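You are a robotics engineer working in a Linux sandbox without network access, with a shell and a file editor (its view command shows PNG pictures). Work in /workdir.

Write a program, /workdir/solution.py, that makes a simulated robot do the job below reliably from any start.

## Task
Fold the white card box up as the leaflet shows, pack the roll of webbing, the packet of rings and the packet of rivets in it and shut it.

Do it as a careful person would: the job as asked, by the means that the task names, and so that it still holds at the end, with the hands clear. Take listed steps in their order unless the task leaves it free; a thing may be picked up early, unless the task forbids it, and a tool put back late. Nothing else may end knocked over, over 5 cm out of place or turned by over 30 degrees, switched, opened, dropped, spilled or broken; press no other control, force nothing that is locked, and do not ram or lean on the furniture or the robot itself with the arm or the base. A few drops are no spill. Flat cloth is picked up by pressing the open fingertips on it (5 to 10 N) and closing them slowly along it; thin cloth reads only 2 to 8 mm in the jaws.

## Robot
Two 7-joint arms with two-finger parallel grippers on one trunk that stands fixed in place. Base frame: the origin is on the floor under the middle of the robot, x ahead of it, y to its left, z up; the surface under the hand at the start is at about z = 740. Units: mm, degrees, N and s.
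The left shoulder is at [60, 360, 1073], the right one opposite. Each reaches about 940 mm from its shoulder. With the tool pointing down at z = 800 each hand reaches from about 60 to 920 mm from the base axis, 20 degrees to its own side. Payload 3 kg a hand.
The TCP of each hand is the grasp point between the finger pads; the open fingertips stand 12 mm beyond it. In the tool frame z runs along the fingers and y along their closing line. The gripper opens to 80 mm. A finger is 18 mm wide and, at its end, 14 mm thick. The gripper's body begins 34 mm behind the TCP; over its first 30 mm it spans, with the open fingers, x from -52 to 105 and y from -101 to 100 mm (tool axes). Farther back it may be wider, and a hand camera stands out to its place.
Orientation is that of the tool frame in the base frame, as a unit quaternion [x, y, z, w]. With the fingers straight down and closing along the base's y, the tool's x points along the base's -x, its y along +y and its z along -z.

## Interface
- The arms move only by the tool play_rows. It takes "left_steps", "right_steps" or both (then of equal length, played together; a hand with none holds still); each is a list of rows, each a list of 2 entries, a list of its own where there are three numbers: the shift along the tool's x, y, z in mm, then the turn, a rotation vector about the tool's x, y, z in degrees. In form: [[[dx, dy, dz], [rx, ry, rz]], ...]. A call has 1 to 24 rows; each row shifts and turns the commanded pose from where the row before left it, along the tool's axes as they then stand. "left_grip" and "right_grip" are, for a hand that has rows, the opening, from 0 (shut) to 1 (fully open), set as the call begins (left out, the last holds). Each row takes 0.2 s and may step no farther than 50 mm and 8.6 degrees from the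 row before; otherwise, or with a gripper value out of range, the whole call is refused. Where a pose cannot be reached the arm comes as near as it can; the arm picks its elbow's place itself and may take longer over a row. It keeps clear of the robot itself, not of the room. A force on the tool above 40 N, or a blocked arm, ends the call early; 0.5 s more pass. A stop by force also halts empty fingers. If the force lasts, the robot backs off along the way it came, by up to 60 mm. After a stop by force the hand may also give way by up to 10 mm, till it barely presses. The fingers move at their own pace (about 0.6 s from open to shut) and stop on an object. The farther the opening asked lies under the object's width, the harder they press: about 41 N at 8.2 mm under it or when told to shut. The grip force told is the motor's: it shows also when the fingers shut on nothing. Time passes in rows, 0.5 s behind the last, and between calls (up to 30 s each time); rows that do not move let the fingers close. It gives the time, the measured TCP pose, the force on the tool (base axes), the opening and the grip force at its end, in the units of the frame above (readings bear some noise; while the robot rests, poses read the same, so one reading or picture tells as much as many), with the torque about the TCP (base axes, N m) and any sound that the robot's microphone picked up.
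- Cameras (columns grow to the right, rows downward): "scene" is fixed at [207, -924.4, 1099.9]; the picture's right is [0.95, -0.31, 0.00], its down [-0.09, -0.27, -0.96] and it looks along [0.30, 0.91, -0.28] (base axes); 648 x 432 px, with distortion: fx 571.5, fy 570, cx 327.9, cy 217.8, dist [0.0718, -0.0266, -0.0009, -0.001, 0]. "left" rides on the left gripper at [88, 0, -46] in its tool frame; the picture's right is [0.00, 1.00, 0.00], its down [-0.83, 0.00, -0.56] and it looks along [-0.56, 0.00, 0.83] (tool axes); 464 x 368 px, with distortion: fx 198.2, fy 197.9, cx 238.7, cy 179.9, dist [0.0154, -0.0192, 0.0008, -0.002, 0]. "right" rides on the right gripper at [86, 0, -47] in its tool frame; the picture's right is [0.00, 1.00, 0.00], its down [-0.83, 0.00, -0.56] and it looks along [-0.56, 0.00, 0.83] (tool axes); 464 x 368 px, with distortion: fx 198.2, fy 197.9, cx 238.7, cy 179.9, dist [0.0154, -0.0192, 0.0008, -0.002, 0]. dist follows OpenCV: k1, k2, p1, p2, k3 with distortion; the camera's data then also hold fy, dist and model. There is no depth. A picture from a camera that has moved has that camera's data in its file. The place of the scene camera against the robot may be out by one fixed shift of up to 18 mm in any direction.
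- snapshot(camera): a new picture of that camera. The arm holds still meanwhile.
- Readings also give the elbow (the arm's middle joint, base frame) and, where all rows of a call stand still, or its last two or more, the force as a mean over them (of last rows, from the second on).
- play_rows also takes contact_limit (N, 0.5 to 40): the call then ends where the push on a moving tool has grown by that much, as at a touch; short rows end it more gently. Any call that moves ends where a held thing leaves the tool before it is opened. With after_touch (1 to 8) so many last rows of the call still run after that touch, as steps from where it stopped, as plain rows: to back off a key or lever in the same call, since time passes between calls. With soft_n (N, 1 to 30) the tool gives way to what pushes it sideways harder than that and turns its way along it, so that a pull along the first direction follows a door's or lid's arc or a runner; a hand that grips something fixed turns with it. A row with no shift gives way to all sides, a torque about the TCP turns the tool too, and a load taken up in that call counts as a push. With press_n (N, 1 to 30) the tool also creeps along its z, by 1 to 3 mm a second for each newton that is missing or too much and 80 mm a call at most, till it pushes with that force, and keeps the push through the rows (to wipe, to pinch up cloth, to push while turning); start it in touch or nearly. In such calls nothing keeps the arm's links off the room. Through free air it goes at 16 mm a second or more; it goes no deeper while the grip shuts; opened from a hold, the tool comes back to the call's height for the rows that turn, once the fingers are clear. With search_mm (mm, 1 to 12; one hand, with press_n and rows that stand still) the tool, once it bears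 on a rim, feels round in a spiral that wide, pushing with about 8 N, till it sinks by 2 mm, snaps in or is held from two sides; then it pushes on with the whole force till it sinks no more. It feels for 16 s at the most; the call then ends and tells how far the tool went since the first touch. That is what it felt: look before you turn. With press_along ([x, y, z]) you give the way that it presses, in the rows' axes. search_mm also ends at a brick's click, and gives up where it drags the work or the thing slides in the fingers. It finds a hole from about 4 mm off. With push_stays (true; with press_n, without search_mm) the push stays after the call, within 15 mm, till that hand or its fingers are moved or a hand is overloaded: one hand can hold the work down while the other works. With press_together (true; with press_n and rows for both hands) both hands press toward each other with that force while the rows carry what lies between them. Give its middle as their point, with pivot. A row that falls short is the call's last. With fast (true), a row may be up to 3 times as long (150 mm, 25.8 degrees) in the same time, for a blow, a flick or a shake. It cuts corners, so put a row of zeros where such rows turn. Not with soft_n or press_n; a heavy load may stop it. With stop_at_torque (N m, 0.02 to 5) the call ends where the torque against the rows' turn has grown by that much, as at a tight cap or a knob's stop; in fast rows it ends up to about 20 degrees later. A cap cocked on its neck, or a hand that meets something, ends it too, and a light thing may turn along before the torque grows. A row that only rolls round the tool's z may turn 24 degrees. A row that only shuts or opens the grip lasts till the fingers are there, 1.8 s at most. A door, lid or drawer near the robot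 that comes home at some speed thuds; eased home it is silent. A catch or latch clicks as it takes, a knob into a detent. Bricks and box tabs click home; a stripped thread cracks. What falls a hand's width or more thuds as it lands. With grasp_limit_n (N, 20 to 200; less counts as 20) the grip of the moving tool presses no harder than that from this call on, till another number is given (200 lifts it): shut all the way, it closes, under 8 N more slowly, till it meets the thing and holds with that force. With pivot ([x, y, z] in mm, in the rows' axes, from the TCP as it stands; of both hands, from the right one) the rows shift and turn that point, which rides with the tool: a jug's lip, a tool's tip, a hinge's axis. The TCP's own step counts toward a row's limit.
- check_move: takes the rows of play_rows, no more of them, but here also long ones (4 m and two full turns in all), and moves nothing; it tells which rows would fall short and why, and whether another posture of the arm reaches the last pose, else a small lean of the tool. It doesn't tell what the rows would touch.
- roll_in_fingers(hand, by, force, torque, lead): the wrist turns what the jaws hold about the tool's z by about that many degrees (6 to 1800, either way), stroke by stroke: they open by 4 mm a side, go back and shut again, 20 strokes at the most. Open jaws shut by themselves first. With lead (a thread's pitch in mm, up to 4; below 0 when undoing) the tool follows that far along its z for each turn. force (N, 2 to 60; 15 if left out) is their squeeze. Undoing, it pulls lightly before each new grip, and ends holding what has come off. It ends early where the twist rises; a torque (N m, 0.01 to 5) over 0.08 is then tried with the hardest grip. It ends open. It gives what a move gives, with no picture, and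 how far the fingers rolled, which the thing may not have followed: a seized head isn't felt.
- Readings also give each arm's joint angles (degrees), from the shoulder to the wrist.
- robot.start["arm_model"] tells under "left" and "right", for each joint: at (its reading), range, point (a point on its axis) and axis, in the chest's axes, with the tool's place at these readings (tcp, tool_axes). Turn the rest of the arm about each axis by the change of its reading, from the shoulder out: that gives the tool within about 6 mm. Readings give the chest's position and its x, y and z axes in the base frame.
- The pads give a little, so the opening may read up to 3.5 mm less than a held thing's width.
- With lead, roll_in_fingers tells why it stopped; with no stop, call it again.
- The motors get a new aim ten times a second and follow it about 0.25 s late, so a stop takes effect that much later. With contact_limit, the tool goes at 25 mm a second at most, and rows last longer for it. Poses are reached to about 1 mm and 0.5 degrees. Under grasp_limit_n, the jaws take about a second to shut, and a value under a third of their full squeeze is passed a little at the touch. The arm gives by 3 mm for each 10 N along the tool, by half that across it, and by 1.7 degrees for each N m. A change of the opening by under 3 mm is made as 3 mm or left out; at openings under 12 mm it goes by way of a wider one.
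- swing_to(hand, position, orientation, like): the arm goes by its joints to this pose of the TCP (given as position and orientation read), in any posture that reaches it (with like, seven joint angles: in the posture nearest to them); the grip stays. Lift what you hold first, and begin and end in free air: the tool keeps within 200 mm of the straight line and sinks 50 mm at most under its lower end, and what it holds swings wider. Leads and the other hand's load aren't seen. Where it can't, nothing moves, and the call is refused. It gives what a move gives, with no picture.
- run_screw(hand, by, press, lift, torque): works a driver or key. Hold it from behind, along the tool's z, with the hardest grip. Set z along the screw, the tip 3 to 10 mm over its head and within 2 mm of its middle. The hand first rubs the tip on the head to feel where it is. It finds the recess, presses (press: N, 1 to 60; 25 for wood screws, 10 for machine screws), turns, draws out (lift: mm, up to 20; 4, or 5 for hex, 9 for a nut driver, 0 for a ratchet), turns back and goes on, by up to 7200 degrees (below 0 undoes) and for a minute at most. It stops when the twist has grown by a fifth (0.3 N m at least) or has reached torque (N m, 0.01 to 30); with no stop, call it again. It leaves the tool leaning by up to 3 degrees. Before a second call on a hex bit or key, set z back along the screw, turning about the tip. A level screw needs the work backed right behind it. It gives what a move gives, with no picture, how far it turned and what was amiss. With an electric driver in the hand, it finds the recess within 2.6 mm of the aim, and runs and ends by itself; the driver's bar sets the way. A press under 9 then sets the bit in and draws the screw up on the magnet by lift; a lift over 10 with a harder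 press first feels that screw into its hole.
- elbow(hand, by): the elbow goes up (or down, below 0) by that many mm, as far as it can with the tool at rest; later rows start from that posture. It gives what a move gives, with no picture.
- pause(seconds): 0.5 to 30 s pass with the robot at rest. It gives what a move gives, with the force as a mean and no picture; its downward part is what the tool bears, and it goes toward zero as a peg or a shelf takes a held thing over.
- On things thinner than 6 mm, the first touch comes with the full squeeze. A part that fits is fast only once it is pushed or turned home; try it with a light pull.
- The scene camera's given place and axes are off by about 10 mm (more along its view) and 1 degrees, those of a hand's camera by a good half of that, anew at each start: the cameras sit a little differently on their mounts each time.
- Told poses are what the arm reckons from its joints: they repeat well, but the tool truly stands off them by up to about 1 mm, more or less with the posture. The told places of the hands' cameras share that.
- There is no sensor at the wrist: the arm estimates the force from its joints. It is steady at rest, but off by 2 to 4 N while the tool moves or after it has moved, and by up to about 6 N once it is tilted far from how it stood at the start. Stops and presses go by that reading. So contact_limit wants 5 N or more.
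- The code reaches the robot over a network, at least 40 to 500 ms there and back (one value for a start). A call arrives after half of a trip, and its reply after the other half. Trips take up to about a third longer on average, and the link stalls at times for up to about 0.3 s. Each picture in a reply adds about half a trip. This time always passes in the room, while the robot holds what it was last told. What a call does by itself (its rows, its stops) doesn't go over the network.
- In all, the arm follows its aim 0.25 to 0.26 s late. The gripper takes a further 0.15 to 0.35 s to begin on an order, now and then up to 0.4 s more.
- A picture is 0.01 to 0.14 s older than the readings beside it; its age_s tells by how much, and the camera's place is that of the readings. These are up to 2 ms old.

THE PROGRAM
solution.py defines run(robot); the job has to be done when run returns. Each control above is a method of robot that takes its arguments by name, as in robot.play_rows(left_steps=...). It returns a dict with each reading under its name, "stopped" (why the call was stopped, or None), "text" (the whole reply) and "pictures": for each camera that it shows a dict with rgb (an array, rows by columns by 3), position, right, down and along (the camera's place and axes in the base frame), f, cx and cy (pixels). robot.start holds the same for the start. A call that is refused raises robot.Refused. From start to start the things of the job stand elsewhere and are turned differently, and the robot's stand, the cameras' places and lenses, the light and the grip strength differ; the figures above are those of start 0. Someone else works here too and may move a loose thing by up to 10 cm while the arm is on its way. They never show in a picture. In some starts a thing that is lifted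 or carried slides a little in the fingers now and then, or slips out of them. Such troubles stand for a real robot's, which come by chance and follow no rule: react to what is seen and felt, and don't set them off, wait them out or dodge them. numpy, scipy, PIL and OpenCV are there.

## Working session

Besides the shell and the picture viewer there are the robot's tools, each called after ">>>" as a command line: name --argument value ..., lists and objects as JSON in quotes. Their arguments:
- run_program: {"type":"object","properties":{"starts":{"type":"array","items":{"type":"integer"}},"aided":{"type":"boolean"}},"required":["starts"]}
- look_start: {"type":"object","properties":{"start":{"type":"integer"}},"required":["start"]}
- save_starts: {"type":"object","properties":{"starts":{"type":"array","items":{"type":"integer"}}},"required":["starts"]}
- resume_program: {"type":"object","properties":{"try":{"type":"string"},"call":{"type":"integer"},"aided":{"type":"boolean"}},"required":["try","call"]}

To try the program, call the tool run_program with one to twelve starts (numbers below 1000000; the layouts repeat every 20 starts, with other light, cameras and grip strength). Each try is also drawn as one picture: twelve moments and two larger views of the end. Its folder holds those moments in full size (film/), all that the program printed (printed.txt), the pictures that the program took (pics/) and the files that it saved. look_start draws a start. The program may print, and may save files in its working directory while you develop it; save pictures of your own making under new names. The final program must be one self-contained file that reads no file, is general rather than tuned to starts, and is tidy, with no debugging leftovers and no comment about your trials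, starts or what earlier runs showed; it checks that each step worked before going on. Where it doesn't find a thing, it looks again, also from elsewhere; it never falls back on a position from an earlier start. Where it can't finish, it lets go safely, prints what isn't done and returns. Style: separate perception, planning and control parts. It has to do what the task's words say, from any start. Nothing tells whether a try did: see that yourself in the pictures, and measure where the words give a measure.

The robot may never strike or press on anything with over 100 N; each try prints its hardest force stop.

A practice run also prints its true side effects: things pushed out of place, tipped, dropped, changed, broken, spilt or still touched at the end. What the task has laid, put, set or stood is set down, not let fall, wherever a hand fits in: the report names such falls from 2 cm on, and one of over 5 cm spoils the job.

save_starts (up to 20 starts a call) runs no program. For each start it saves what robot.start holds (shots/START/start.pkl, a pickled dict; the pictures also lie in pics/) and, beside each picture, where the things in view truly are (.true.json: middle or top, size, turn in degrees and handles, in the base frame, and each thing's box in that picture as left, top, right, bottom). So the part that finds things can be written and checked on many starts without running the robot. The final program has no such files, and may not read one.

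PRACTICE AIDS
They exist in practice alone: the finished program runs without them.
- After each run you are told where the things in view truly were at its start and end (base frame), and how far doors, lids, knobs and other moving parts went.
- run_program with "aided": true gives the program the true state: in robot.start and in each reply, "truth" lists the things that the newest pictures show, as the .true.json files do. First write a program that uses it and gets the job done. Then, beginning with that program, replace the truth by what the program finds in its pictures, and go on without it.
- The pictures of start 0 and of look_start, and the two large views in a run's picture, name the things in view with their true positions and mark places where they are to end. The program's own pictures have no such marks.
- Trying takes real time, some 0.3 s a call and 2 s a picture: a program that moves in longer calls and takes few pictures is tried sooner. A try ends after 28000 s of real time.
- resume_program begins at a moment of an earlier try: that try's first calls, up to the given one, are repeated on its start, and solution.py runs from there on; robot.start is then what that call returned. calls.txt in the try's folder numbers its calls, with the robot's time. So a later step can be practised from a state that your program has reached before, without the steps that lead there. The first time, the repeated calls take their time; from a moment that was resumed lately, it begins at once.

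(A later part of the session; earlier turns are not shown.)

>>> run_program --starts '[0,1,2,3,8,9,10,16]' --aided true

```text
start 0: the program ran to its end; ended at 1245 s after 510 calls; force stops 0; side effects: none; picture: runs/099_start0/film.png
truly, at the start (base frame, mm): white card box middle [493.0, -49.0, 741.0], turned 0.0 degrees; roll of webbing middle [401.0, -391.0, 750.0], turned 9.0 degrees; white card box inside top [493.0, -48.0, 743.0], turned 0.0 degrees; packet of rings middle [683.0, -334.0, 750.0], turned 109.0 degrees; packet of rivets middle [546.0, 404.0, 750.0], turned -165.0 degrees; white card box lid middle [493.0, 170.0, 741.0], turned to 0.0 degrees (shut 90.0, open 0.0); white card box back wall middle [493.0, 63.0, 741.0], turned to -0.0 degrees (shut 90.0, open 0.0); white card box right lid wing middle [600.0, 173.0, 741.0], turned to 0.0 degrees (shut 90.0, open 0.0); white card box right back ear middle [610.0, 62.0, 741.0], turned to 0.0 degrees (shut 90.0, open 0.0); white card box left lid wing middle [386.0, 173.0, 741.0], turned to 0.0 degrees (shut 90.0, open 0.0); white card box lid flap middle [494.0, 272.0, 741.0], turned to 0.0 degrees (shut 90.0, open 0.0); white card box left back ear middle [376.0, 63.0, 741.0], turned to 0.0 degrees (shut 90.0, open 0.0); white card box inner wall middle [492.0, -219.0, 741.0], turned to -0.0 degrees (shut 90.0, open 0.0); white card box right side middle [610.0, -50.0, 741.0], turned to 0.0 degrees (shut 90.0, open 0.0); white card box wall top middle [492.0, -191.0, 741.0], turned to -0.0 degrees (shut 90.0, open 0.0); white card box front wall middle [493.0, -162.0, 741.0], turned to -0.0 degrees (shut 90.0, open 0.0)
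truly, at the end (base frame, mm): white card box middle [466.0, -107.0, 741.0], turned -12.0 degrees; white card box inside top [466.0, -105.0, 743.0], turned -12.0 degrees; packet of rings middle [478.0, -54.0, 753.0], turned -12.0 degrees; packet of rivets middle [499.0, -136.0, 753.0], turned 168.0 degrees; white card box wall top middle [449.0, -188.0, 793.0], turned to 78.9 degrees (shut 90.0, open 0.0); white card box front wall middle [448.0, -192.0, 767.0], turned to 89.6 degrees (shut 90.0, open 0.0); white card box inner wall middle [450.0, -185.0, 769.0], turned to 100.1 degrees (shut 90.0, open 0.0); white card box lid flap middle [450.0, -180.0, 772.0], turned to 87.3 degrees (shut 90.0, open 0.0); white card box lid middle [467.0, -100.0, 793.0], turned to 92.4 degrees (shut 90.0, open 0.0); white card box right lid wing middle [550.0, -120.0, 773.0], turned to 95.5 degrees (shut 90.0, open 0.0); white card box right side middle [556.0, -126.0, 767.0], turned to 89.5 degrees (shut 90.0, open 0.0); white card box left lid wing middle [383.0, -85.0, 773.0], turned to 93.0 degrees (shut 90.0, open 0.0); white card box left side middle [376.0, -88.0, 767.0], turned to 89.8 degrees (shut 90.0, open 0.0); suitcase wheel middle [550.0, -645.0, 746.0], turned -90.0 degrees; axle pin middle [460.0, -670.0, 766.0], turned -90.0 degrees; white card box right back ear middle [545.0, -38.0, 767.0], turned to 89.4 degrees (shut 90.0, open 0.0)
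truly, parts that move: white card box lid turns from 90 (shut) to 0 (open) degrees: 0 at the start, -0.7 to 92.5 on the way, 92.4 at the end; white card box back wall turns from 90 (shut) to 0 (open) degrees: -0 at the start, -0.2 to 90.5 on the way, 87.5 at the end; white card box right lid wing turns from 90 (shut) to 0 (open) degrees: 0 at the start, 0 to 168.8 on the way, 95.5 at the end; white card box right back ear turns from 90 (shut) to 0 (open) degrees: 0 at the start, -53.9 to 163.6 on the way, 89.4 at the end; white card box left lid wing turns from 90 (shut) to 0 (open) degrees: 0 at the start, 0 to 168 on the way, 93 at the end; white card box lid flap turns from 90 (shut) to 0 (open) degrees: 0 at the start, 0 to 146.9 on the way, 87.3 at the end; white card box left back ear turns from 90 (shut) to 0 (open) degrees: 0 at the start, -48.4 to 164.8 on the way, 89.5 at the end; white card box inner wall turns from 90 (shut) to 0 (open) degrees: -0 at the start, -0 to 133.6 on the way, 100.1 at the end
[388] STOP ['succeeds', 'put_in', 'transfer'] stopped in row 14 (right hand): the held thing left the tool; the commanded pose is now the measured one
packing the roll of webbing: stopped in row 14 (right hand): the held thing left the tool; the commanded pose is now the measured one
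DONE

start 1: the program ran to its end; ended at 1261 s after 575 calls; force stops 0; side effects: none; picture: runs/099_start1/film.png
truly, at the start (base frame, mm): white card box middle [481.0, -182.0, 741.0], turned 4.0 degrees; roll of webbing middle [531.0, -434.0, 750.0], turned -3.0 degrees; white card box inside top [481.0, -180.0, 743.0], turned 4.0 degrees; packet of rings middle [301.0, -443.0, 750.0], turned 101.0 degrees; packet of rivets middle [322.0, 281.0, 750.0], turned 104.0 degrees; white card box lid middle [465.0, 37.0, 741.0], turned to 0.0 degrees (shut 90.0, open 0.0); white card box back wall middle [473.0, -70.0, 741.0], turned to -0.0 degrees (shut 90.0, open 0.0); white card box right lid wing middle [571.0, 48.0, 741.0], turned to 0.0 degrees (shut 90.0, open 0.0); white card box right back ear middle [590.0, -62.0, 741.0], turned to 0.0 degrees (shut 90.0, open 0.0); white card box left lid wing middle [358.0, 32.0, 741.0], turned to 0.0 degrees (shut 90.0, open 0.0); white card box lid flap middle [458.0, 139.0, 741.0], turned to 0.0 degrees (shut 90.0, open 0.0); white card box left back ear middle [356.0, -79.0, 741.0], turned to 0.0 degrees (shut 90.0, open 0.0); leaflet middle [746.0, 41.0, 873.0], turned -93.0 degrees; white card box inner wall middle [494.0, -351.0, 741.0], turned to -0.0 degrees (shut 90.0, open 0.0); suitcase wheel middle [450.0, -745.0, 746.0], turned -90.0 degrees; axle pin middle [360.0, -770.0, 766.0], turned -90.0 degrees
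truly, at the end (base frame, mm): white card box middle [442.0, -113.0, 741.0], turned -7.0 degrees; white card box inside top [442.0, -111.0, 743.0], turned -7.0 degrees; packet of rings middle [449.0, -60.0, 753.0], turned -7.0 degrees; packet of rivets middle [478.0, -139.0, 753.0], turned 172.0 degrees; white card box wall top middle [432.0, -196.0, 793.0], turned to 78.0 degrees (shut 90.0, open 0.0); white card box front wall middle [432.0, -199.0, 767.0], turned to 89.6 degrees (shut 90.0, open 0.0); white card box lid flap middle [433.0, -188.0, 773.0], turned to 87.7 degrees (shut 90.0, open 0.0); white card box inner wall middle [432.0, -192.0, 769.0], turned to 101.0 degrees (shut 90.0, open 0.0); white card box lid middle [443.0, -106.0, 793.0], turned to 91.9 degrees (shut 90.0, open 0.0); white card box right lid wing middle [528.0, -120.0, 774.0], turned to 92.1 degrees (shut 90.0, open 0.0); white card box right side middle [533.0, -124.0, 767.0], turned to 89.5 degrees (shut 90.0, open 0.0); white card box left lid wing middle [357.0, -99.0, 774.0], turned to 93.5 degrees (shut 90.0, open 0.0); white card box left side middle [351.0, -102.0, 767.0], turned to 89.7 degrees (shut 90.0, open 0.0); white card box right back ear middle [515.0, -38.0, 767.0], turned to 89.4 degrees (shut 90.0, open 0.0); white card box back wall middle [452.0, -26.0, 767.0], turned to 87.5 degrees (shut 90.0, open 0.0); white card box left back ear middle [389.0, -23.0, 767.0], turned to 89.4 degrees (shut 90.0, open 0.0)
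truly, parts that move: white card box lid turns from 90 (shut) to 0 (open) degrees: 0 at the start, -0.8 to 91.9 on the way, 91.9 at the end; white card box back wall turns from 90 (shut) to 0 (open) degrees: -0 at the start, -0.1 to 90.6 on the way, 87.5 at the end; white card box right lid wing turns from 90 (shut) to 0 (open) degrees: 0 at the start, 0 to 169.2 on the way, 92.1 at the end; white card box right back ear turns from 90 (shut) to 0 (open) degrees: 0 at the start, -54 to 162.1 on the way, 89.4 at the end; white card box left lid wing turns from 90 (shut) to 0 (open) degrees: 0 at the start, -0.1 to 169 on the way, 93.5 at the end; white card box lid flap turns from 90 (shut) to 0 (open) degrees: 0 at the start, 0 to 145.4 on the way, 87.7 at the end; white card box left back ear turns from 90 (shut) to 0 (open) degrees: 0 at the start, -54.5 to 166.6 on the way, 89.4 at the end; white card box inner wall turns from 90 (shut) to 0 (open) degrees: -0 at the start, -0 to 132.9 on the way, 101 at the end
moving the roll of webbing aside: the fingers missed the roll of webbing
DONE

start 2: the program ran to its end; ended at 1131 s after 544 calls; force stops 1, the hardest at 41 N; side effects: none; picture: runs/099_start2/film.png
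truly, at the start (base frame, mm): white card box middle [535.0, -139.0, 741.0], turned 12.0 degrees; roll of webbing middle [731.0, -374.0, 750.0], turned 117.0 degrees; white card box inside top [535.0, -137.0, 743.0], turned 12.0 degrees; packet of rings middle [555.0, -487.0, 750.0], turned -157.0 degrees; packet of rivets middle [637.0, 241.0, 750.0], turned -74.0 degrees; white card box right lid wing middle [595.0, 101.0, 741.0], turned to 0.0 degrees (shut 90.0, open 0.0); white card box left front ear middle [443.0, -273.0, 741.0], turned to -0.0 degrees (shut 90.0, open 0.0); white card box right back ear middle [627.0, -6.0, 741.0], turned to 0.0 degrees (shut 90.0, open 0.0); white card box lid middle [491.0, 76.0, 741.0], turned to 0.0 degrees (shut 90.0, open 0.0); white card box inner wall middle [569.0, -305.0, 741.0], turned to -0.0 degrees (shut 90.0, open 0.0); white card box wall top middle [564.0, -277.0, 741.0], turned to -0.0 degrees (shut 90.0, open 0.0); white card box lid flap middle [470.0, 176.0, 741.0], turned to 0.0 degrees (shut 90.0, open 0.0); white card box front wall middle [558.0, -249.0, 741.0], turned to -0.0 degrees (shut 90.0, open 0.0); white card box back wall middle [513.0, -29.0, 741.0], turned to -0.0 degrees (shut 90.0, open 0.0); white card box left side middle [420.0, -162.0, 741.0], turned to 0.0 degrees (shut 90.0, open 0.0); white card box left lid wing middle [386.0, 58.0, 741.0], turned to 0.0 degrees (shut 90.0, open 0.0)
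truly, at the end (base frame, mm): white card box middle [495.0, -106.0, 741.0], turned -12.0 degrees; packet of rings middle [505.0, -55.0, 753.0], turned 168.0 degrees; packet of rivets middle [529.0, -136.0, 753.0], turned -12.0 degrees; white card box wall top middle [477.0, -187.0, 793.0], turned to 77.9 degrees (shut 90.0, open 0.0); white card box front wall middle [477.0, -191.0, 767.0], turned to 89.6 degrees (shut 90.0, open 0.0); white card box inner wall middle [478.0, -184.0, 769.0], turned to 101.1 degrees (shut 90.0, open 0.0); white card box lid flap middle [479.0, -179.0, 773.0], turned to 87.6 degrees (shut 90.0, open 0.0); white card box lid middle [496.0, -99.0, 793.0], turned to 92.1 degrees (shut 90.0, open 0.0); white card box right lid wing middle [579.0, -120.0, 773.0], turned to 93.9 degrees (shut 90.0, open 0.0); white card box right side middle [584.0, -125.0, 767.0], turned to 90.3 degrees (shut 90.0, open 0.0); white card box left lid wing middle [412.0, -84.0, 773.0], turned to 93.8 degrees (shut 90.0, open 0.0); white card box left side middle [405.0, -87.0, 767.0], turned to 90.2 degrees (shut 90.0, open 0.0); white card box right back ear middle [573.0, -37.0, 767.0], turned to 89.5 degrees (shut 90.0, open 0.0); white card box back wall middle [513.0, -20.0, 767.0], turned to 87.5 degrees (shut 90.0, open 0.0); white card box left back ear middle [451.0, -11.0, 767.0], turned to 89.5 degrees (shut 90.0, open 0.0); suitcase wheel middle [550.0, -745.0, 746.0], turned -90.0 degrees
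truly, parts that move: white card box right lid wing turns from 90 (shut) to 0 (open) degrees: 0 at the start, 0 to 170.1 on the way, 93.9 at the end; white card box left front ear turns from 90 (shut) to 0 (open) degrees: -0 at the start, -46.9 to 164.4 on the way, 89.6 at the end; white card box right back ear turns from 90 (shut) to 0 (open) degrees: 0 at the start, -53.1 to 164.2 on the way, 89.5 at the end; white card box lid turns from 90 (shut) to 0 (open) degrees: 0 at the start, -0.6 to 92.4 on the way, 92.1 at the end; white card box inner wall turns from 90 (shut) to 0 (open) degrees: -0 at the start, -0 to 136.6 on the way, 101.1 at the end; white card box wall top turns from 90 (shut) to 0 (open) degrees: -0 at the start, -0.4 to 80.3 on the way, 77.9 at the end; white card box lid flap turns from 90 (shut) to 0 (open) degrees: 0 at the start, 0 to 149.1 on the way, 87.6 at the end; white card box front wall turns from 90 (shut) to 0 (open) degrees: -0 at the start, -0.1 to 90.7 on the way, 89.6 at the end
[205] STOP ['roll_front', 'follow', 'work'] stopped in row 17 (right hand): the force on the tool passed its limit at 41 N (the readings are from after the stop); the commanded pose is
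DONE

start 3: the program ran to its end; ended at 1163 s after 491 calls; force stops 0; side effects: none; picture: runs/099_start3/film.png
truly, at the start (base frame, mm): white card box middle [465.0, -39.0, 741.0], turned 13.0 degrees; roll of webbing middle [454.0, -477.0, 750.0], turned -52.0 degrees; white card box inside top [465.0, -37.0, 743.0], turned 13.0 degrees; packet of rings middle [567.0, -290.0, 750.0], turned -40.0 degrees; packet of rivets middle [556.0, 406.0, 750.0], turned -83.0 degrees; white card box right back ear middle [555.0, 96.0, 741.0], turned to 0.0 degrees (shut 90.0, open 0.0); white card box right lid wing middle [520.0, 202.0, 741.0], turned to 0.0 degrees (shut 90.0, open 0.0); white card box inner wall middle [503.0, -204.0, 741.0], turned to -0.0 degrees (shut 90.0, open 0.0); white card box wall top middle [497.0, -177.0, 741.0], turned to -0.0 degrees (shut 90.0, open 0.0); white card box back wall middle [440.0, 70.0, 741.0], turned to -0.0 degrees (shut 90.0, open 0.0); white card box lid middle [416.0, 175.0, 741.0], turned to -0.0 degrees (shut 90.0, open 0.0); white card box left front ear middle [377.0, -175.0, 741.0], turned to -0.0 degrees (shut 90.0, open 0.0); white card box right side middle [580.0, -13.0, 741.0], turned to 0.0 degrees (shut 90.0, open 0.0); white card box front wall middle [491.0, -149.0, 741.0], turned to -0.0 degrees (shut 90.0, open 0.0); white card box lid flap middle [394.0, 274.0, 741.0], turned to 0.0 degrees (shut 90.0, open 0.0); white card box right front ear middle [605.0, -123.0, 741.0], turned to -0.0 degrees (shut 90.0, open 0.0)
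truly, at the end (base frame, mm): white card box middle [483.0, -108.0, 741.0], turned -6.0 degrees; packet of rings middle [489.0, -56.0, 753.0], turned -6.0 degrees; packet of rivets middle [523.0, -133.0, 753.0], turned -6.0 degrees; white card box wall top middle [474.0, -190.0, 793.0], turned to 77.9 degrees (shut 90.0, open 0.0); white card box front wall middle [473.0, -194.0, 767.0], turned to 89.6 degrees (shut 90.0, open 0.0); white card box inner wall middle [474.0, -187.0, 769.0], turned to 101.1 degrees (shut 90.0, open 0.0); white card box lid flap middle [475.0, -182.0, 772.0], turned to 87.5 degrees (shut 90.0, open 0.0); white card box lid middle [484.0, -100.0, 793.0], turned to 92.2 degrees (shut 90.0, open 0.0); white card box right lid wing middle [569.0, -113.0, 773.0], turned to 92.4 degrees (shut 90.0, open 0.0); white card box right side middle [574.0, -118.0, 767.0], turned to 89.7 degrees (shut 90.0, open 0.0); white card box left lid wing middle [396.0, -94.0, 773.0], turned to 88.0 degrees (shut 90.0, open 0.0); white card box left side middle [392.0, -97.0, 767.0], turned to 90.1 degrees (shut 90.0, open 0.0); suitcase wheel middle [550.0, -645.0, 746.0], turned -90.0 degrees; axle pin middle [460.0, -670.0, 766.0], turned -90.0 degrees; white card box right back ear middle [555.0, -32.0, 767.0], turned to 89.7 degrees (shut 90.0, open 0.0); white card box back wall middle [492.0, -20.0, 767.0], turned to 87.5 degrees (shut 90.0, open 0.0)
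truly, parts that move: white card box right back ear turns from 90 (shut) to 0 (open) degrees: 0 at the start, -54.1 to 163.5 on the way, 89.7 at the end; white card box right lid wing turns from 90 (shut) to 0 (open) degrees: 0 at the start, 0 to 168.4 on the way, 92.4 at the end; white card box inner wall turns from 90 (shut) to 0 (open) degrees: -0 at the start, -0 to 134 on the way, 101.1 at the end; white card box wall top turns from 90 (shut) to 0 (open) degrees: -0 at the start, -0.4 to 80.2 on the way, 77.9 at the end; white card box back wall turns from 90 (shut) to 0 (open) degrees: -0 at the start, -0.2 to 90.5 on the way, 87.5 at the end; white card box lid turns from 90 (shut) to 0 (open) degrees: -0 at the start, -0.7 to 92.2 on the way, 92.2 at the end; white card box left front ear turns from 90 (shut) to 0 (open) degrees: -0 at the start, -46.9 to 165.9 on the way, 89.6 at the end; white card box right side turns from 90 (shut) to 0 (open) degrees: 0 at the start, 0 to 153.3 on the way, 89.7 at the end
[209] STOP ['roll_front', 'latch', 'work'] stopped in row 3 (right hand): the held thing left the tool; the commanded pose is now the measured one
[217] STOP ['latch', 'pinch_walls', 'work'] stopped in row 3 (right hand): the held thing left the tool; the commanded pose is now the measured one
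DONE

start 8: the program ran to its end; ended at 916 s after 436 calls; force stops 5, the hardest at 55 N; side effects: none; picture: runs/099_start8/film.png
truly, at the start (base frame, mm): white card box middle [527.0, 5.0, 741.0], turned -19.0 degrees; roll of webbing middle [697.0, -321.0, 750.0], turned -58.0 degrees; white card box inside top [528.0, 7.0, 743.0], turned -19.0 degrees; packet of rings middle [611.0, -428.0, 750.0], turned -79.0 degrees; packet of rivets middle [595.0, 432.0, 750.0], turned 56.0 degrees; white card box inner wall middle [472.0, -155.0, 741.0], turned to -0.0 degrees (shut 90.0, open 0.0); white card box wall top middle [481.0, -128.0, 741.0], turned to -0.0 degrees (shut 90.0, open 0.0); white card box front wall middle [490.0, -101.0, 741.0], turned to -0.0 degrees (shut 90.0, open 0.0); white card box right front ear middle [601.0, -139.0, 741.0], turned to -0.0 degrees (shut 90.0, open 0.0); white card box left front ear middle [380.0, -63.0, 741.0], turned to -0.0 degrees (shut 90.0, open 0.0); white card box back wall middle [564.0, 111.0, 741.0], turned to -0.0 degrees (shut 90.0, open 0.0); white card box left back ear middle [454.0, 149.0, 741.0], turned to 0.0 degrees (shut 90.0, open 0.0); white card box lid middle [599.0, 212.0, 741.0], turned to 0.0 degrees (shut 90.0, open 0.0); white card box left lid wing middle [500.0, 251.0, 741.0], turned to 0.0 degrees (shut 90.0, open 0.0); white card box right side middle [638.0, -33.0, 741.0], turned to 0.0 degrees (shut 90.0, open 0.0); white card box left side middle [417.0, 44.0, 741.0], turned to 0.0 degrees (shut 90.0, open 0.0)
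truly, at the end (base frame, mm): white card box middle [541.0, -78.0, 741.0], turned -9.0 degrees; roll of webbing middle [706.0, -408.0, 750.0], turned -58.0 degrees; white card box inside top [541.0, -77.0, 743.0], turned -9.0 degrees; packet of rings middle [611.0, -428.0, 750.0], turned -79.0 degrees; packet of rivets middle [595.0, 432.0, 750.0], turned 56.0 degrees; white card box wall top middle [523.0, -195.0, 785.0], turned to 40.0 degrees (shut 90.0, open 0.0); white card box inner wall middle [527.0, -170.0, 792.0], turned to 80.0 degrees (shut 90.0, open 0.0); white card box front wall middle [525.0, -179.0, 762.0], turned to 52.2 degrees (shut 90.0, open 0.0); white card box lid flap middle [591.0, 239.0, 742.0], turned to 0.0 degrees (shut 90.0, open 0.0); white card box left front ear middle [467.0, -152.0, 766.0], turned to 88.5 degrees (shut 90.0, open 0.0); white card box right front ear middle [589.0, -171.0, 766.0], turned to 88.5 degrees (shut 90.0, open 0.0); white card box left lid wing middle [470.0, 158.0, 742.0], turned to 0.2 degrees (shut 90.0, open 0.0); white card box lid middle [575.0, 138.0, 741.0], turned to 0.0 degrees (shut 90.0, open 0.0); white card box left side middle [451.0, -64.0, 767.0], turned to 91.6 degrees (shut 90.0, open 0.0); white card box right side middle [631.0, -93.0, 767.0], turned to 91.5 degrees (shut 90.0, open 0.0); white card box right lid wing middle [681.0, 125.0, 742.0], turned to 0.2 degrees (shut 90.0, open 0.0)
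truly, parts that move: white card box inner wall turns from 90 (shut) to 0 (open) degrees: -0 at the start, -0 to 139 on the way, 80 at the end; white card box wall top turns from 90 (shut) to 0 (open) degrees: -0 at the start, -0.4 to 70.3 on the way, 40 at the end; white card box front wall turns from 90 (shut) to 0 (open) degrees: -0 at the start, -0.1 to 90.7 on the way, 52.2 at the end; white card box right front ear turns from 90 (shut) to 0 (open) degrees: -0 at the start, -47.5 to 164.2 on the way, 88.5 at the end; white card box left front ear turns from 90 (shut) to 0 (open) degrees: -0 at the start, -55.2 to 163.5 on the way, 88.5 at the end; white card box back wall turns from 90 (shut) to 0 (open) degrees: -0 at the start, -0.1 to 0.9 on the way, 0 at the end; white card box left back ear turns from 90 (shut) to 0 (open) degrees: 0 at the start, -48.4 to 164.1 on the way, 87.9 at the end; white card box lid turns from 90 (shut) to 0 (open) degrees: 0 at the start, -0.1 to 0.1 on the way, 0 at the end
[199] STOP ['succeeds', 'roll_front', 'bite'] stopped in row 3 (left hand): the force on the tool passed its limit at 40 N (the readings are from after the stop); the commanded pose is n
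locking the front wall: stopped in row 3 (left hand): the force on the tool passed its limit at 40 N (the readings are from after the stop); the commanded pose is now the measured one
[231] STOP ['roll_front', 'follow', 'work'] stopped in row 18 (right hand): the force on the tool passed its limit at 43 N (the readings are from after the stop); the commanded pose is
[246] STOP ['roll_front', 'latch', 'work'] stopped in row 3 (right hand): the force on the tool passed its limit at 44 N (the readings are from after the stop); the commanded pose is 
[248] STOP ['roll_front', 'latch', 'work'] stopped in row 1 (right hand): the force on the tool passed its limit at 55 N (the readings are from after the stop); the commanded pose is 
[250] STOP ['roll_front', 'latch', 'work'] stopped in row 1 (right hand): the force on the tool passed its limit at 54 N (the readings are from after the stop); the commanded pose is 
locking the front wall: stopped in row 1 (right hand): the force on the tool passed its limit at 54 N (the readings are from after the stop); the commanded pose is now the measured one
locking the front wall: the box seems to have moved
[287] STOP ['roll_front', 'latch', 'work'] stopped in row 3 (right hand): the held thing left the tool; the commanded pose is now the measured one
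locking the front wall: the tabs do not click home
END locking the front wall GiveUp no success in locking the front wall

start 9: the program ran to its end; ended at 1686 s after 764 calls; force stops 1, the hardest at 40 N; side effects: none; picture: runs/099_start9/film.png
truly, at the start (base frame, mm): white card box middle [450.0, -105.0, 741.0], turned 10.0 degrees; roll of webbing middle [370.0, -407.0, 750.0], turned -75.0 degrees; white card box inside top [450.0, -103.0, 743.0], turned 10.0 degrees; packet of rings middle [594.0, -337.0, 750.0], turned 15.0 degrees; packet of rivets middle [372.0, 300.0, 750.0], turned -141.0 degrees; leaflet middle [755.0, -32.0, 873.0], turned -102.0 degrees; white card box right back ear middle [547.0, 25.0, 741.0], turned to 0.0 degrees (shut 90.0, open 0.0); white card box right side middle [565.0, -85.0, 741.0], turned to 0.0 degrees (shut 90.0, open 0.0); white card box right lid wing middle [518.0, 133.0, 741.0], turned to 0.0 degrees (shut 90.0, open 0.0); white card box inner wall middle [478.0, -272.0, 741.0], turned to -0.0 degrees (shut 90.0, open 0.0); white card box wall top middle [474.0, -244.0, 741.0], turned to -0.0 degrees (shut 90.0, open 0.0); white card box back wall middle [431.0, 6.0, 741.0], turned to -0.0 degrees (shut 90.0, open 0.0); white card box front wall middle [469.0, -215.0, 741.0], turned to -0.0 degrees (shut 90.0, open 0.0); white card box left front ear middle [353.0, -235.0, 741.0], turned to -0.0 degrees (shut 90.0, open 0.0); white card box lid middle [413.0, 112.0, 741.0], turned to 0.0 degrees (shut 90.0, open 0.0); white card box right front ear middle [584.0, -196.0, 741.0], turned to -0.0 degrees (shut 90.0, open 0.0)
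truly, at the end (base frame, mm): white card box middle [447.0, -106.0, 741.0], turned -11.0 degrees; white card box inside top [447.0, -105.0, 743.0], turned -11.0 degrees; packet of rings middle [456.0, -55.0, 753.0], turned -11.0 degrees; packet of rivets middle [479.0, -135.0, 753.0], turned 169.0 degrees; white card box wall top middle [430.0, -188.0, 793.0], turned to 77.8 degrees (shut 90.0, open 0.0); white card box front wall middle [430.0, -192.0, 767.0], turned to 89.6 degrees (shut 90.0, open 0.0); white card box inner wall middle [431.0, -185.0, 769.0], turned to 101.2 degrees (shut 90.0, open 0.0); white card box lid flap middle [432.0, -180.0, 769.0], turned to 86.5 degrees (shut 90.0, open 0.0); white card box right side middle [536.0, -124.0, 767.0], turned to 90.7 degrees (shut 90.0, open 0.0); white card box right lid wing middle [532.0, -119.0, 771.0], turned to 92.9 degrees (shut 90.0, open 0.0); white card box lid middle [448.0, -99.0, 791.0], turned to 93.2 degrees (shut 90.0, open 0.0); white card box left lid wing middle [362.0, -85.0, 771.0], turned to 88.1 degrees (shut 90.0, open 0.0); white card box left side middle [357.0, -89.0, 767.0], turned to 90.5 degrees (shut 90.0, open 0.0); white card box right back ear middle [525.0, -37.0, 767.0], turned to 89.5 degrees (shut 90.0, open 0.0); white card box back wall middle [464.0, -20.0, 767.0], turned to 87.6 degrees (shut 90.0, open 0.0); calculator middle [820.0, 350.0, 750.0], turned -98.0 degrees
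truly, parts that move: white card box right back ear turns from 90 (shut) to 0 (open) degrees: 0 at the start, -54.1 to 162.5 on the way, 89.5 at the end; white card box right side turns from 90 (shut) to 0 (open) degrees: 0 at the start, 0 to 153.3 on the way, 90.7 at the end; white card box right lid wing turns from 90 (shut) to 0 (open) degrees: 0 at the start, 0 to 169.4 on the way, 92.9 at the end; white card box inner wall turns from 90 (shut) to 0 (open) degrees: -0 at the start, -0 to 137.6 on the way, 101.2 at the end; white card box wall top turns from 90 (shut) to 0 (open) degrees: -0 at the start, -0.6 to 80.2 on the way, 77.8 at the end; white card box back wall turns from 90 (shut) to 0 (open) degrees: -0 at the start, -0.1 to 90.5 on the way, 87.6 at the end; white card box front wall turns from 90 (shut) to 0 (open) degrees: -0 at the start, -0.5 to 90.6 on the way, 89.6 at the end; white card box left front ear turns from 90 (shut) to 0 (open) degrees: -0 at the start, -47 to 165 on the way, 89.6 at the end
locking the front wall: the tabs do not click home
locking the front wall: the inner wall is not under the finger
locking the front wall: the inner wall is not under the finger
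[463] STOP ['roll_front', 'latch', 'work'] stopped in row 3 (right hand): the held thing left the tool; the commanded pose is now the measured one
[469] STOP ['latch', 'pinch_walls', 'work'] stopped in row 3 (left hand): the force on the tool passed its limit at 40 N (the readings are from after the stop); the commanded pose is n
[477] STOP ['latch', 'pinch_walls', 'work'] stopped in row 2 (right hand): the held thing left the tool; the commanded pose is now the measured one
DONE

start 10: the program ran to its end; ended at 1329 s after 673 calls; force stops 0; side effects: none; picture: runs/099_start10/film.png
truly, at the start (base frame, mm): white card box middle [459.0, -1.0, 741.0], turned -14.0 degrees; roll of webbing middle [361.0, -244.0, 750.0], turned 73.0 degrees; white card box inside top [460.0, 1.0, 743.0], turned -14.0 degrees; packet of rings middle [588.0, -314.0, 750.0], turned 98.0 degrees; packet of rivets middle [395.0, 379.0, 750.0], turned 104.0 degrees; white card box lid middle [513.0, 212.0, 741.0], turned to 0.0 degrees (shut 90.0, open 0.0); white card box lid flap middle [539.0, 311.0, 741.0], turned to 0.0 degrees (shut 90.0, open 0.0); white card box right lid wing middle [618.0, 188.0, 741.0], turned to 0.0 degrees (shut 90.0, open 0.0); white card box left lid wing middle [411.0, 241.0, 741.0], turned to 0.0 degrees (shut 90.0, open 0.0); white card box back wall middle [487.0, 108.0, 741.0], turned to -0.0 degrees (shut 90.0, open 0.0); white card box right back ear middle [600.0, 79.0, 741.0], turned to 0.0 degrees (shut 90.0, open 0.0); white card box right front ear middle [545.0, -139.0, 741.0], turned to -0.0 degrees (shut 90.0, open 0.0); white card box inner wall middle [417.0, -165.0, 741.0], turned to -0.0 degrees (shut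 90.0, open 0.0); white card box wall top middle [424.0, -138.0, 741.0], turned to -0.0 degrees (shut 90.0, open 0.0); white card box front wall middle [431.0, -110.0, 741.0], turned to -0.0 degrees (shut 90.0, open 0.0); white card box left back ear middle [373.0, 136.0, 741.0], turned to 0.0 degrees (shut 90.0, open 0.0)
truly, at the end (base frame, mm): white card box middle [458.0, -99.0, 741.0], turned -5.0 degrees; roll of webbing middle [507.0, -400.0, 750.0], turned 73.0 degrees; white card box inside top [458.0, -98.0, 743.0], turned -5.0 degrees; packet of rings middle [621.0, -360.0, 750.0], turned 98.0 degrees; packet of rivets middle [395.0, 379.0, 750.0], turned 104.0 degrees; white card box inner wall middle [444.0, -256.0, 764.0], turned to 57.0 degrees (shut 90.0, open 0.0); white card box wall top middle [445.0, -240.0, 742.0], turned to 2.6 degrees (shut 90.0, open 0.0); white card box lid flap middle [487.0, 221.0, 742.0], turned to -0.0 degrees (shut 90.0, open 0.0); white card box right front ear middle [513.0, -189.0, 769.0], turned to 87.6 degrees (shut 90.0, open 0.0); white card box front wall middle [448.0, -211.0, 742.0], turned to 0.0 degrees (shut 90.0, open 0.0); white card box left front ear middle [387.0, -178.0, 768.0], turned to 86.8 degrees (shut 90.0, open 0.0); white card box lid middle [477.0, 119.0, 742.0], turned to 0.0 degrees (shut 90.0, open 0.0); white card box right side middle [550.0, -108.0, 767.0], turned to 86.8 degrees (shut 90.0, open 0.0); white card box left lid wing middle [371.0, 132.0, 742.0], turned to 0.2 degrees (shut 90.0, open 0.0); white card box right lid wing middle [584.0, 113.0, 742.0], turned to 0.2 degrees (shut 90.0, open 0.0); white card box left side middle [366.0, -91.0, 767.0], turned to 88.6 degrees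 (shut 90.0, open 0.0)
truly, parts that move: white card box lid turns from 90 (shut) to 0 (open) degrees: 0 at the start, -0.1 to 0.1 on the way, 0 at the end; white card box lid flap turns from 90 (shut) to 0 (open) degrees: 0 at the start, 0 to 0 on the way, -0 at the end; white card box right lid wing turns from 90 (shut) to 0 (open) degrees: 0 at the start, 0 to 0.4 on the way, 0.2 at the end; white card box left lid wing turns from 90 (shut) to 0 (open) degrees: 0 at the start, 0 to 0.2 on the way, 0.2 at the end; white card box back wall turns from 90 (shut) to 0 (open) degrees: -0 at the start, -0.2 to 0.6 on the way, 0 at the end; white card box right back ear turns from 90 (shut) to 0 (open) degrees: 0 at the start, -54.2 to 164.4 on the way, 86.9 at the end; white card box right front ear turns from 90 (shut) to 0 (open) degrees: -0 at the start, -47.3 to 165.5 on the way, 87.6 at the end; white card box inner wall turns from 90 (shut) to 0 (open) degrees: -0 at the start, -0 to 92.3 on the way, 57 at the end
locking the front wall: the tabs do not click home
locking the front wall: the tabs do not click home
locking the front wall: the inner wall is not under the finger
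locking the front wall: the tabs do not click home
END locking the front wall GiveUp no success in locking the front wall

start 16: the program ran to its end; ended at 1137 s after 557 calls; force stops 0; side effects: none; picture: runs/099_start16/film.png
truly, at the start (base frame, mm): white card box middle [429.0, -54.0, 741.0], turned -14.0 degrees; roll of webbing middle [289.0, -289.0, 750.0], turned 170.0 degrees; white card box inside top [429.0, -52.0, 743.0], turned -14.0 degrees; packet of rings middle [438.0, -355.0, 750.0], turned 63.0 degrees; packet of rivets middle [504.0, 378.0, 750.0], turned -41.0 degrees; white card box inner wall middle [387.0, -218.0, 741.0], turned to -0.0 degrees (shut 90.0, open 0.0); white card box wall top middle [394.0, -190.0, 741.0], turned to -0.0 degrees (shut 90.0, open 0.0); white card box lid middle [484.0, 159.0, 741.0], turned to 0.0 degrees (shut 90.0, open 0.0); white card box right lid wing middle [588.0, 135.0, 741.0], turned to 0.0 degrees (shut 90.0, open 0.0); leaflet middle [751.0, 107.0, 873.0], turned -77.0 degrees; white card box right front ear middle [514.0, -192.0, 741.0], turned to -0.0 degrees (shut 90.0, open 0.0); white card box front wall middle [401.0, -162.0, 741.0], turned to -0.0 degrees (shut 90.0, open 0.0); white card box lid flap middle [509.0, 258.0, 741.0], turned to 0.0 degrees (shut 90.0, open 0.0); white card box back wall middle [457.0, 55.0, 741.0], turned to -0.0 degrees (shut 90.0, open 0.0); white card box right back ear middle [570.0, 25.0, 741.0], turned to 0.0 degrees (shut 90.0, open 0.0); white card box left lid wing middle [381.0, 188.0, 741.0], turned to 0.0 degrees (shut 90.0, open 0.0)
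truly, at the end (base frame, mm): white card box middle [411.0, -112.0, 741.0], turned -7.0 degrees; white card box inside top [411.0, -111.0, 743.0], turned -7.0 degrees; packet of rings middle [416.0, -58.0, 753.0], turned -6.0 degrees; packet of rivets middle [449.0, -138.0, 753.0], turned -7.0 degrees; white card box wall top middle [401.0, -195.0, 793.0], turned to 78.6 degrees (shut 90.0, open 0.0); white card box front wall middle [401.0, -199.0, 767.0], turned to 89.6 degrees (shut 90.0, open 0.0); white card box inner wall middle [402.0, -192.0, 769.0], turned to 100.4 degrees (shut 90.0, open 0.0); white card box lid flap middle [402.0, -187.0, 770.0], turned to 86.8 degrees (shut 90.0, open 0.0); white card box right side middle [502.0, -123.0, 767.0], turned to 89.7 degrees (shut 90.0, open 0.0); white card box right lid wing middle [497.0, -118.0, 772.0], turned to 93.2 degrees (shut 90.0, open 0.0); white card box lid middle [412.0, -105.0, 792.0], turned to 92.9 degrees (shut 90.0, open 0.0); suitcase wheel middle [450.0, -645.0, 746.0], turned -90.0 degrees; white card box left lid wing middle [326.0, -99.0, 772.0], turned to 93.0 degrees (shut 90.0, open 0.0); white card box left side middle [320.0, -102.0, 767.0], turned to 90.0 degrees (shut 90.0, open 0.0); suitcase wheel middle [545.0, -645.0, 746.0], turned -90.0 degrees; white card box right back ear middle [483.0, -37.0, 767.0], turned to 89.4 degrees (shut 90.0, open 0.0)
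truly, parts that move: white card box inner wall turns from 90 (shut) to 0 (open) degrees: -0 at the start, -0 to 134.5 on the way, 100.4 at the end; white card box wall top turns from 90 (shut) to 0 (open) degrees: -0 at the start, -0.6 to 80.9 on the way, 78.6 at the end; white card box lid turns from 90 (shut) to 0 (open) degrees: 0 at the start, -1 to 92.9 on the way, 92.9 at the end; white card box right lid wing turns from 90 (shut) to 0 (open) degrees: 0 at the start, 0 to 168.4 on the way, 93.2 at the end; white card box right front ear turns from 90 (shut) to 0 (open) degrees: -0 at the start, -46.5 to 166.7 on the way, 89.6 at the end; white card box front wall turns from 90 (shut) to 0 (open) degrees: -0 at the start, -0.2 to 90.6 on the way, 89.6 at the end; white card box lid flap turns from 90 (shut) to 0 (open) degrees: 0 at the start, 0 to 144.3 on the way, 86.8 at the end; white card box back wall turns from 90 (shut) to 0 (open) degrees: -0 at the start, -0.2 to 90.5 on the way, 87.6 at the end
[456] STOP ['succeeds', 'put_in', 'transfer'] stopped in row 11 (left hand): the held thing left the tool; the commanded pose is now the measured one
packing the packet of rivets: stopped in row 11 (left hand): the held thing left the tool; the commanded pose is now the measured one
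DONE
```

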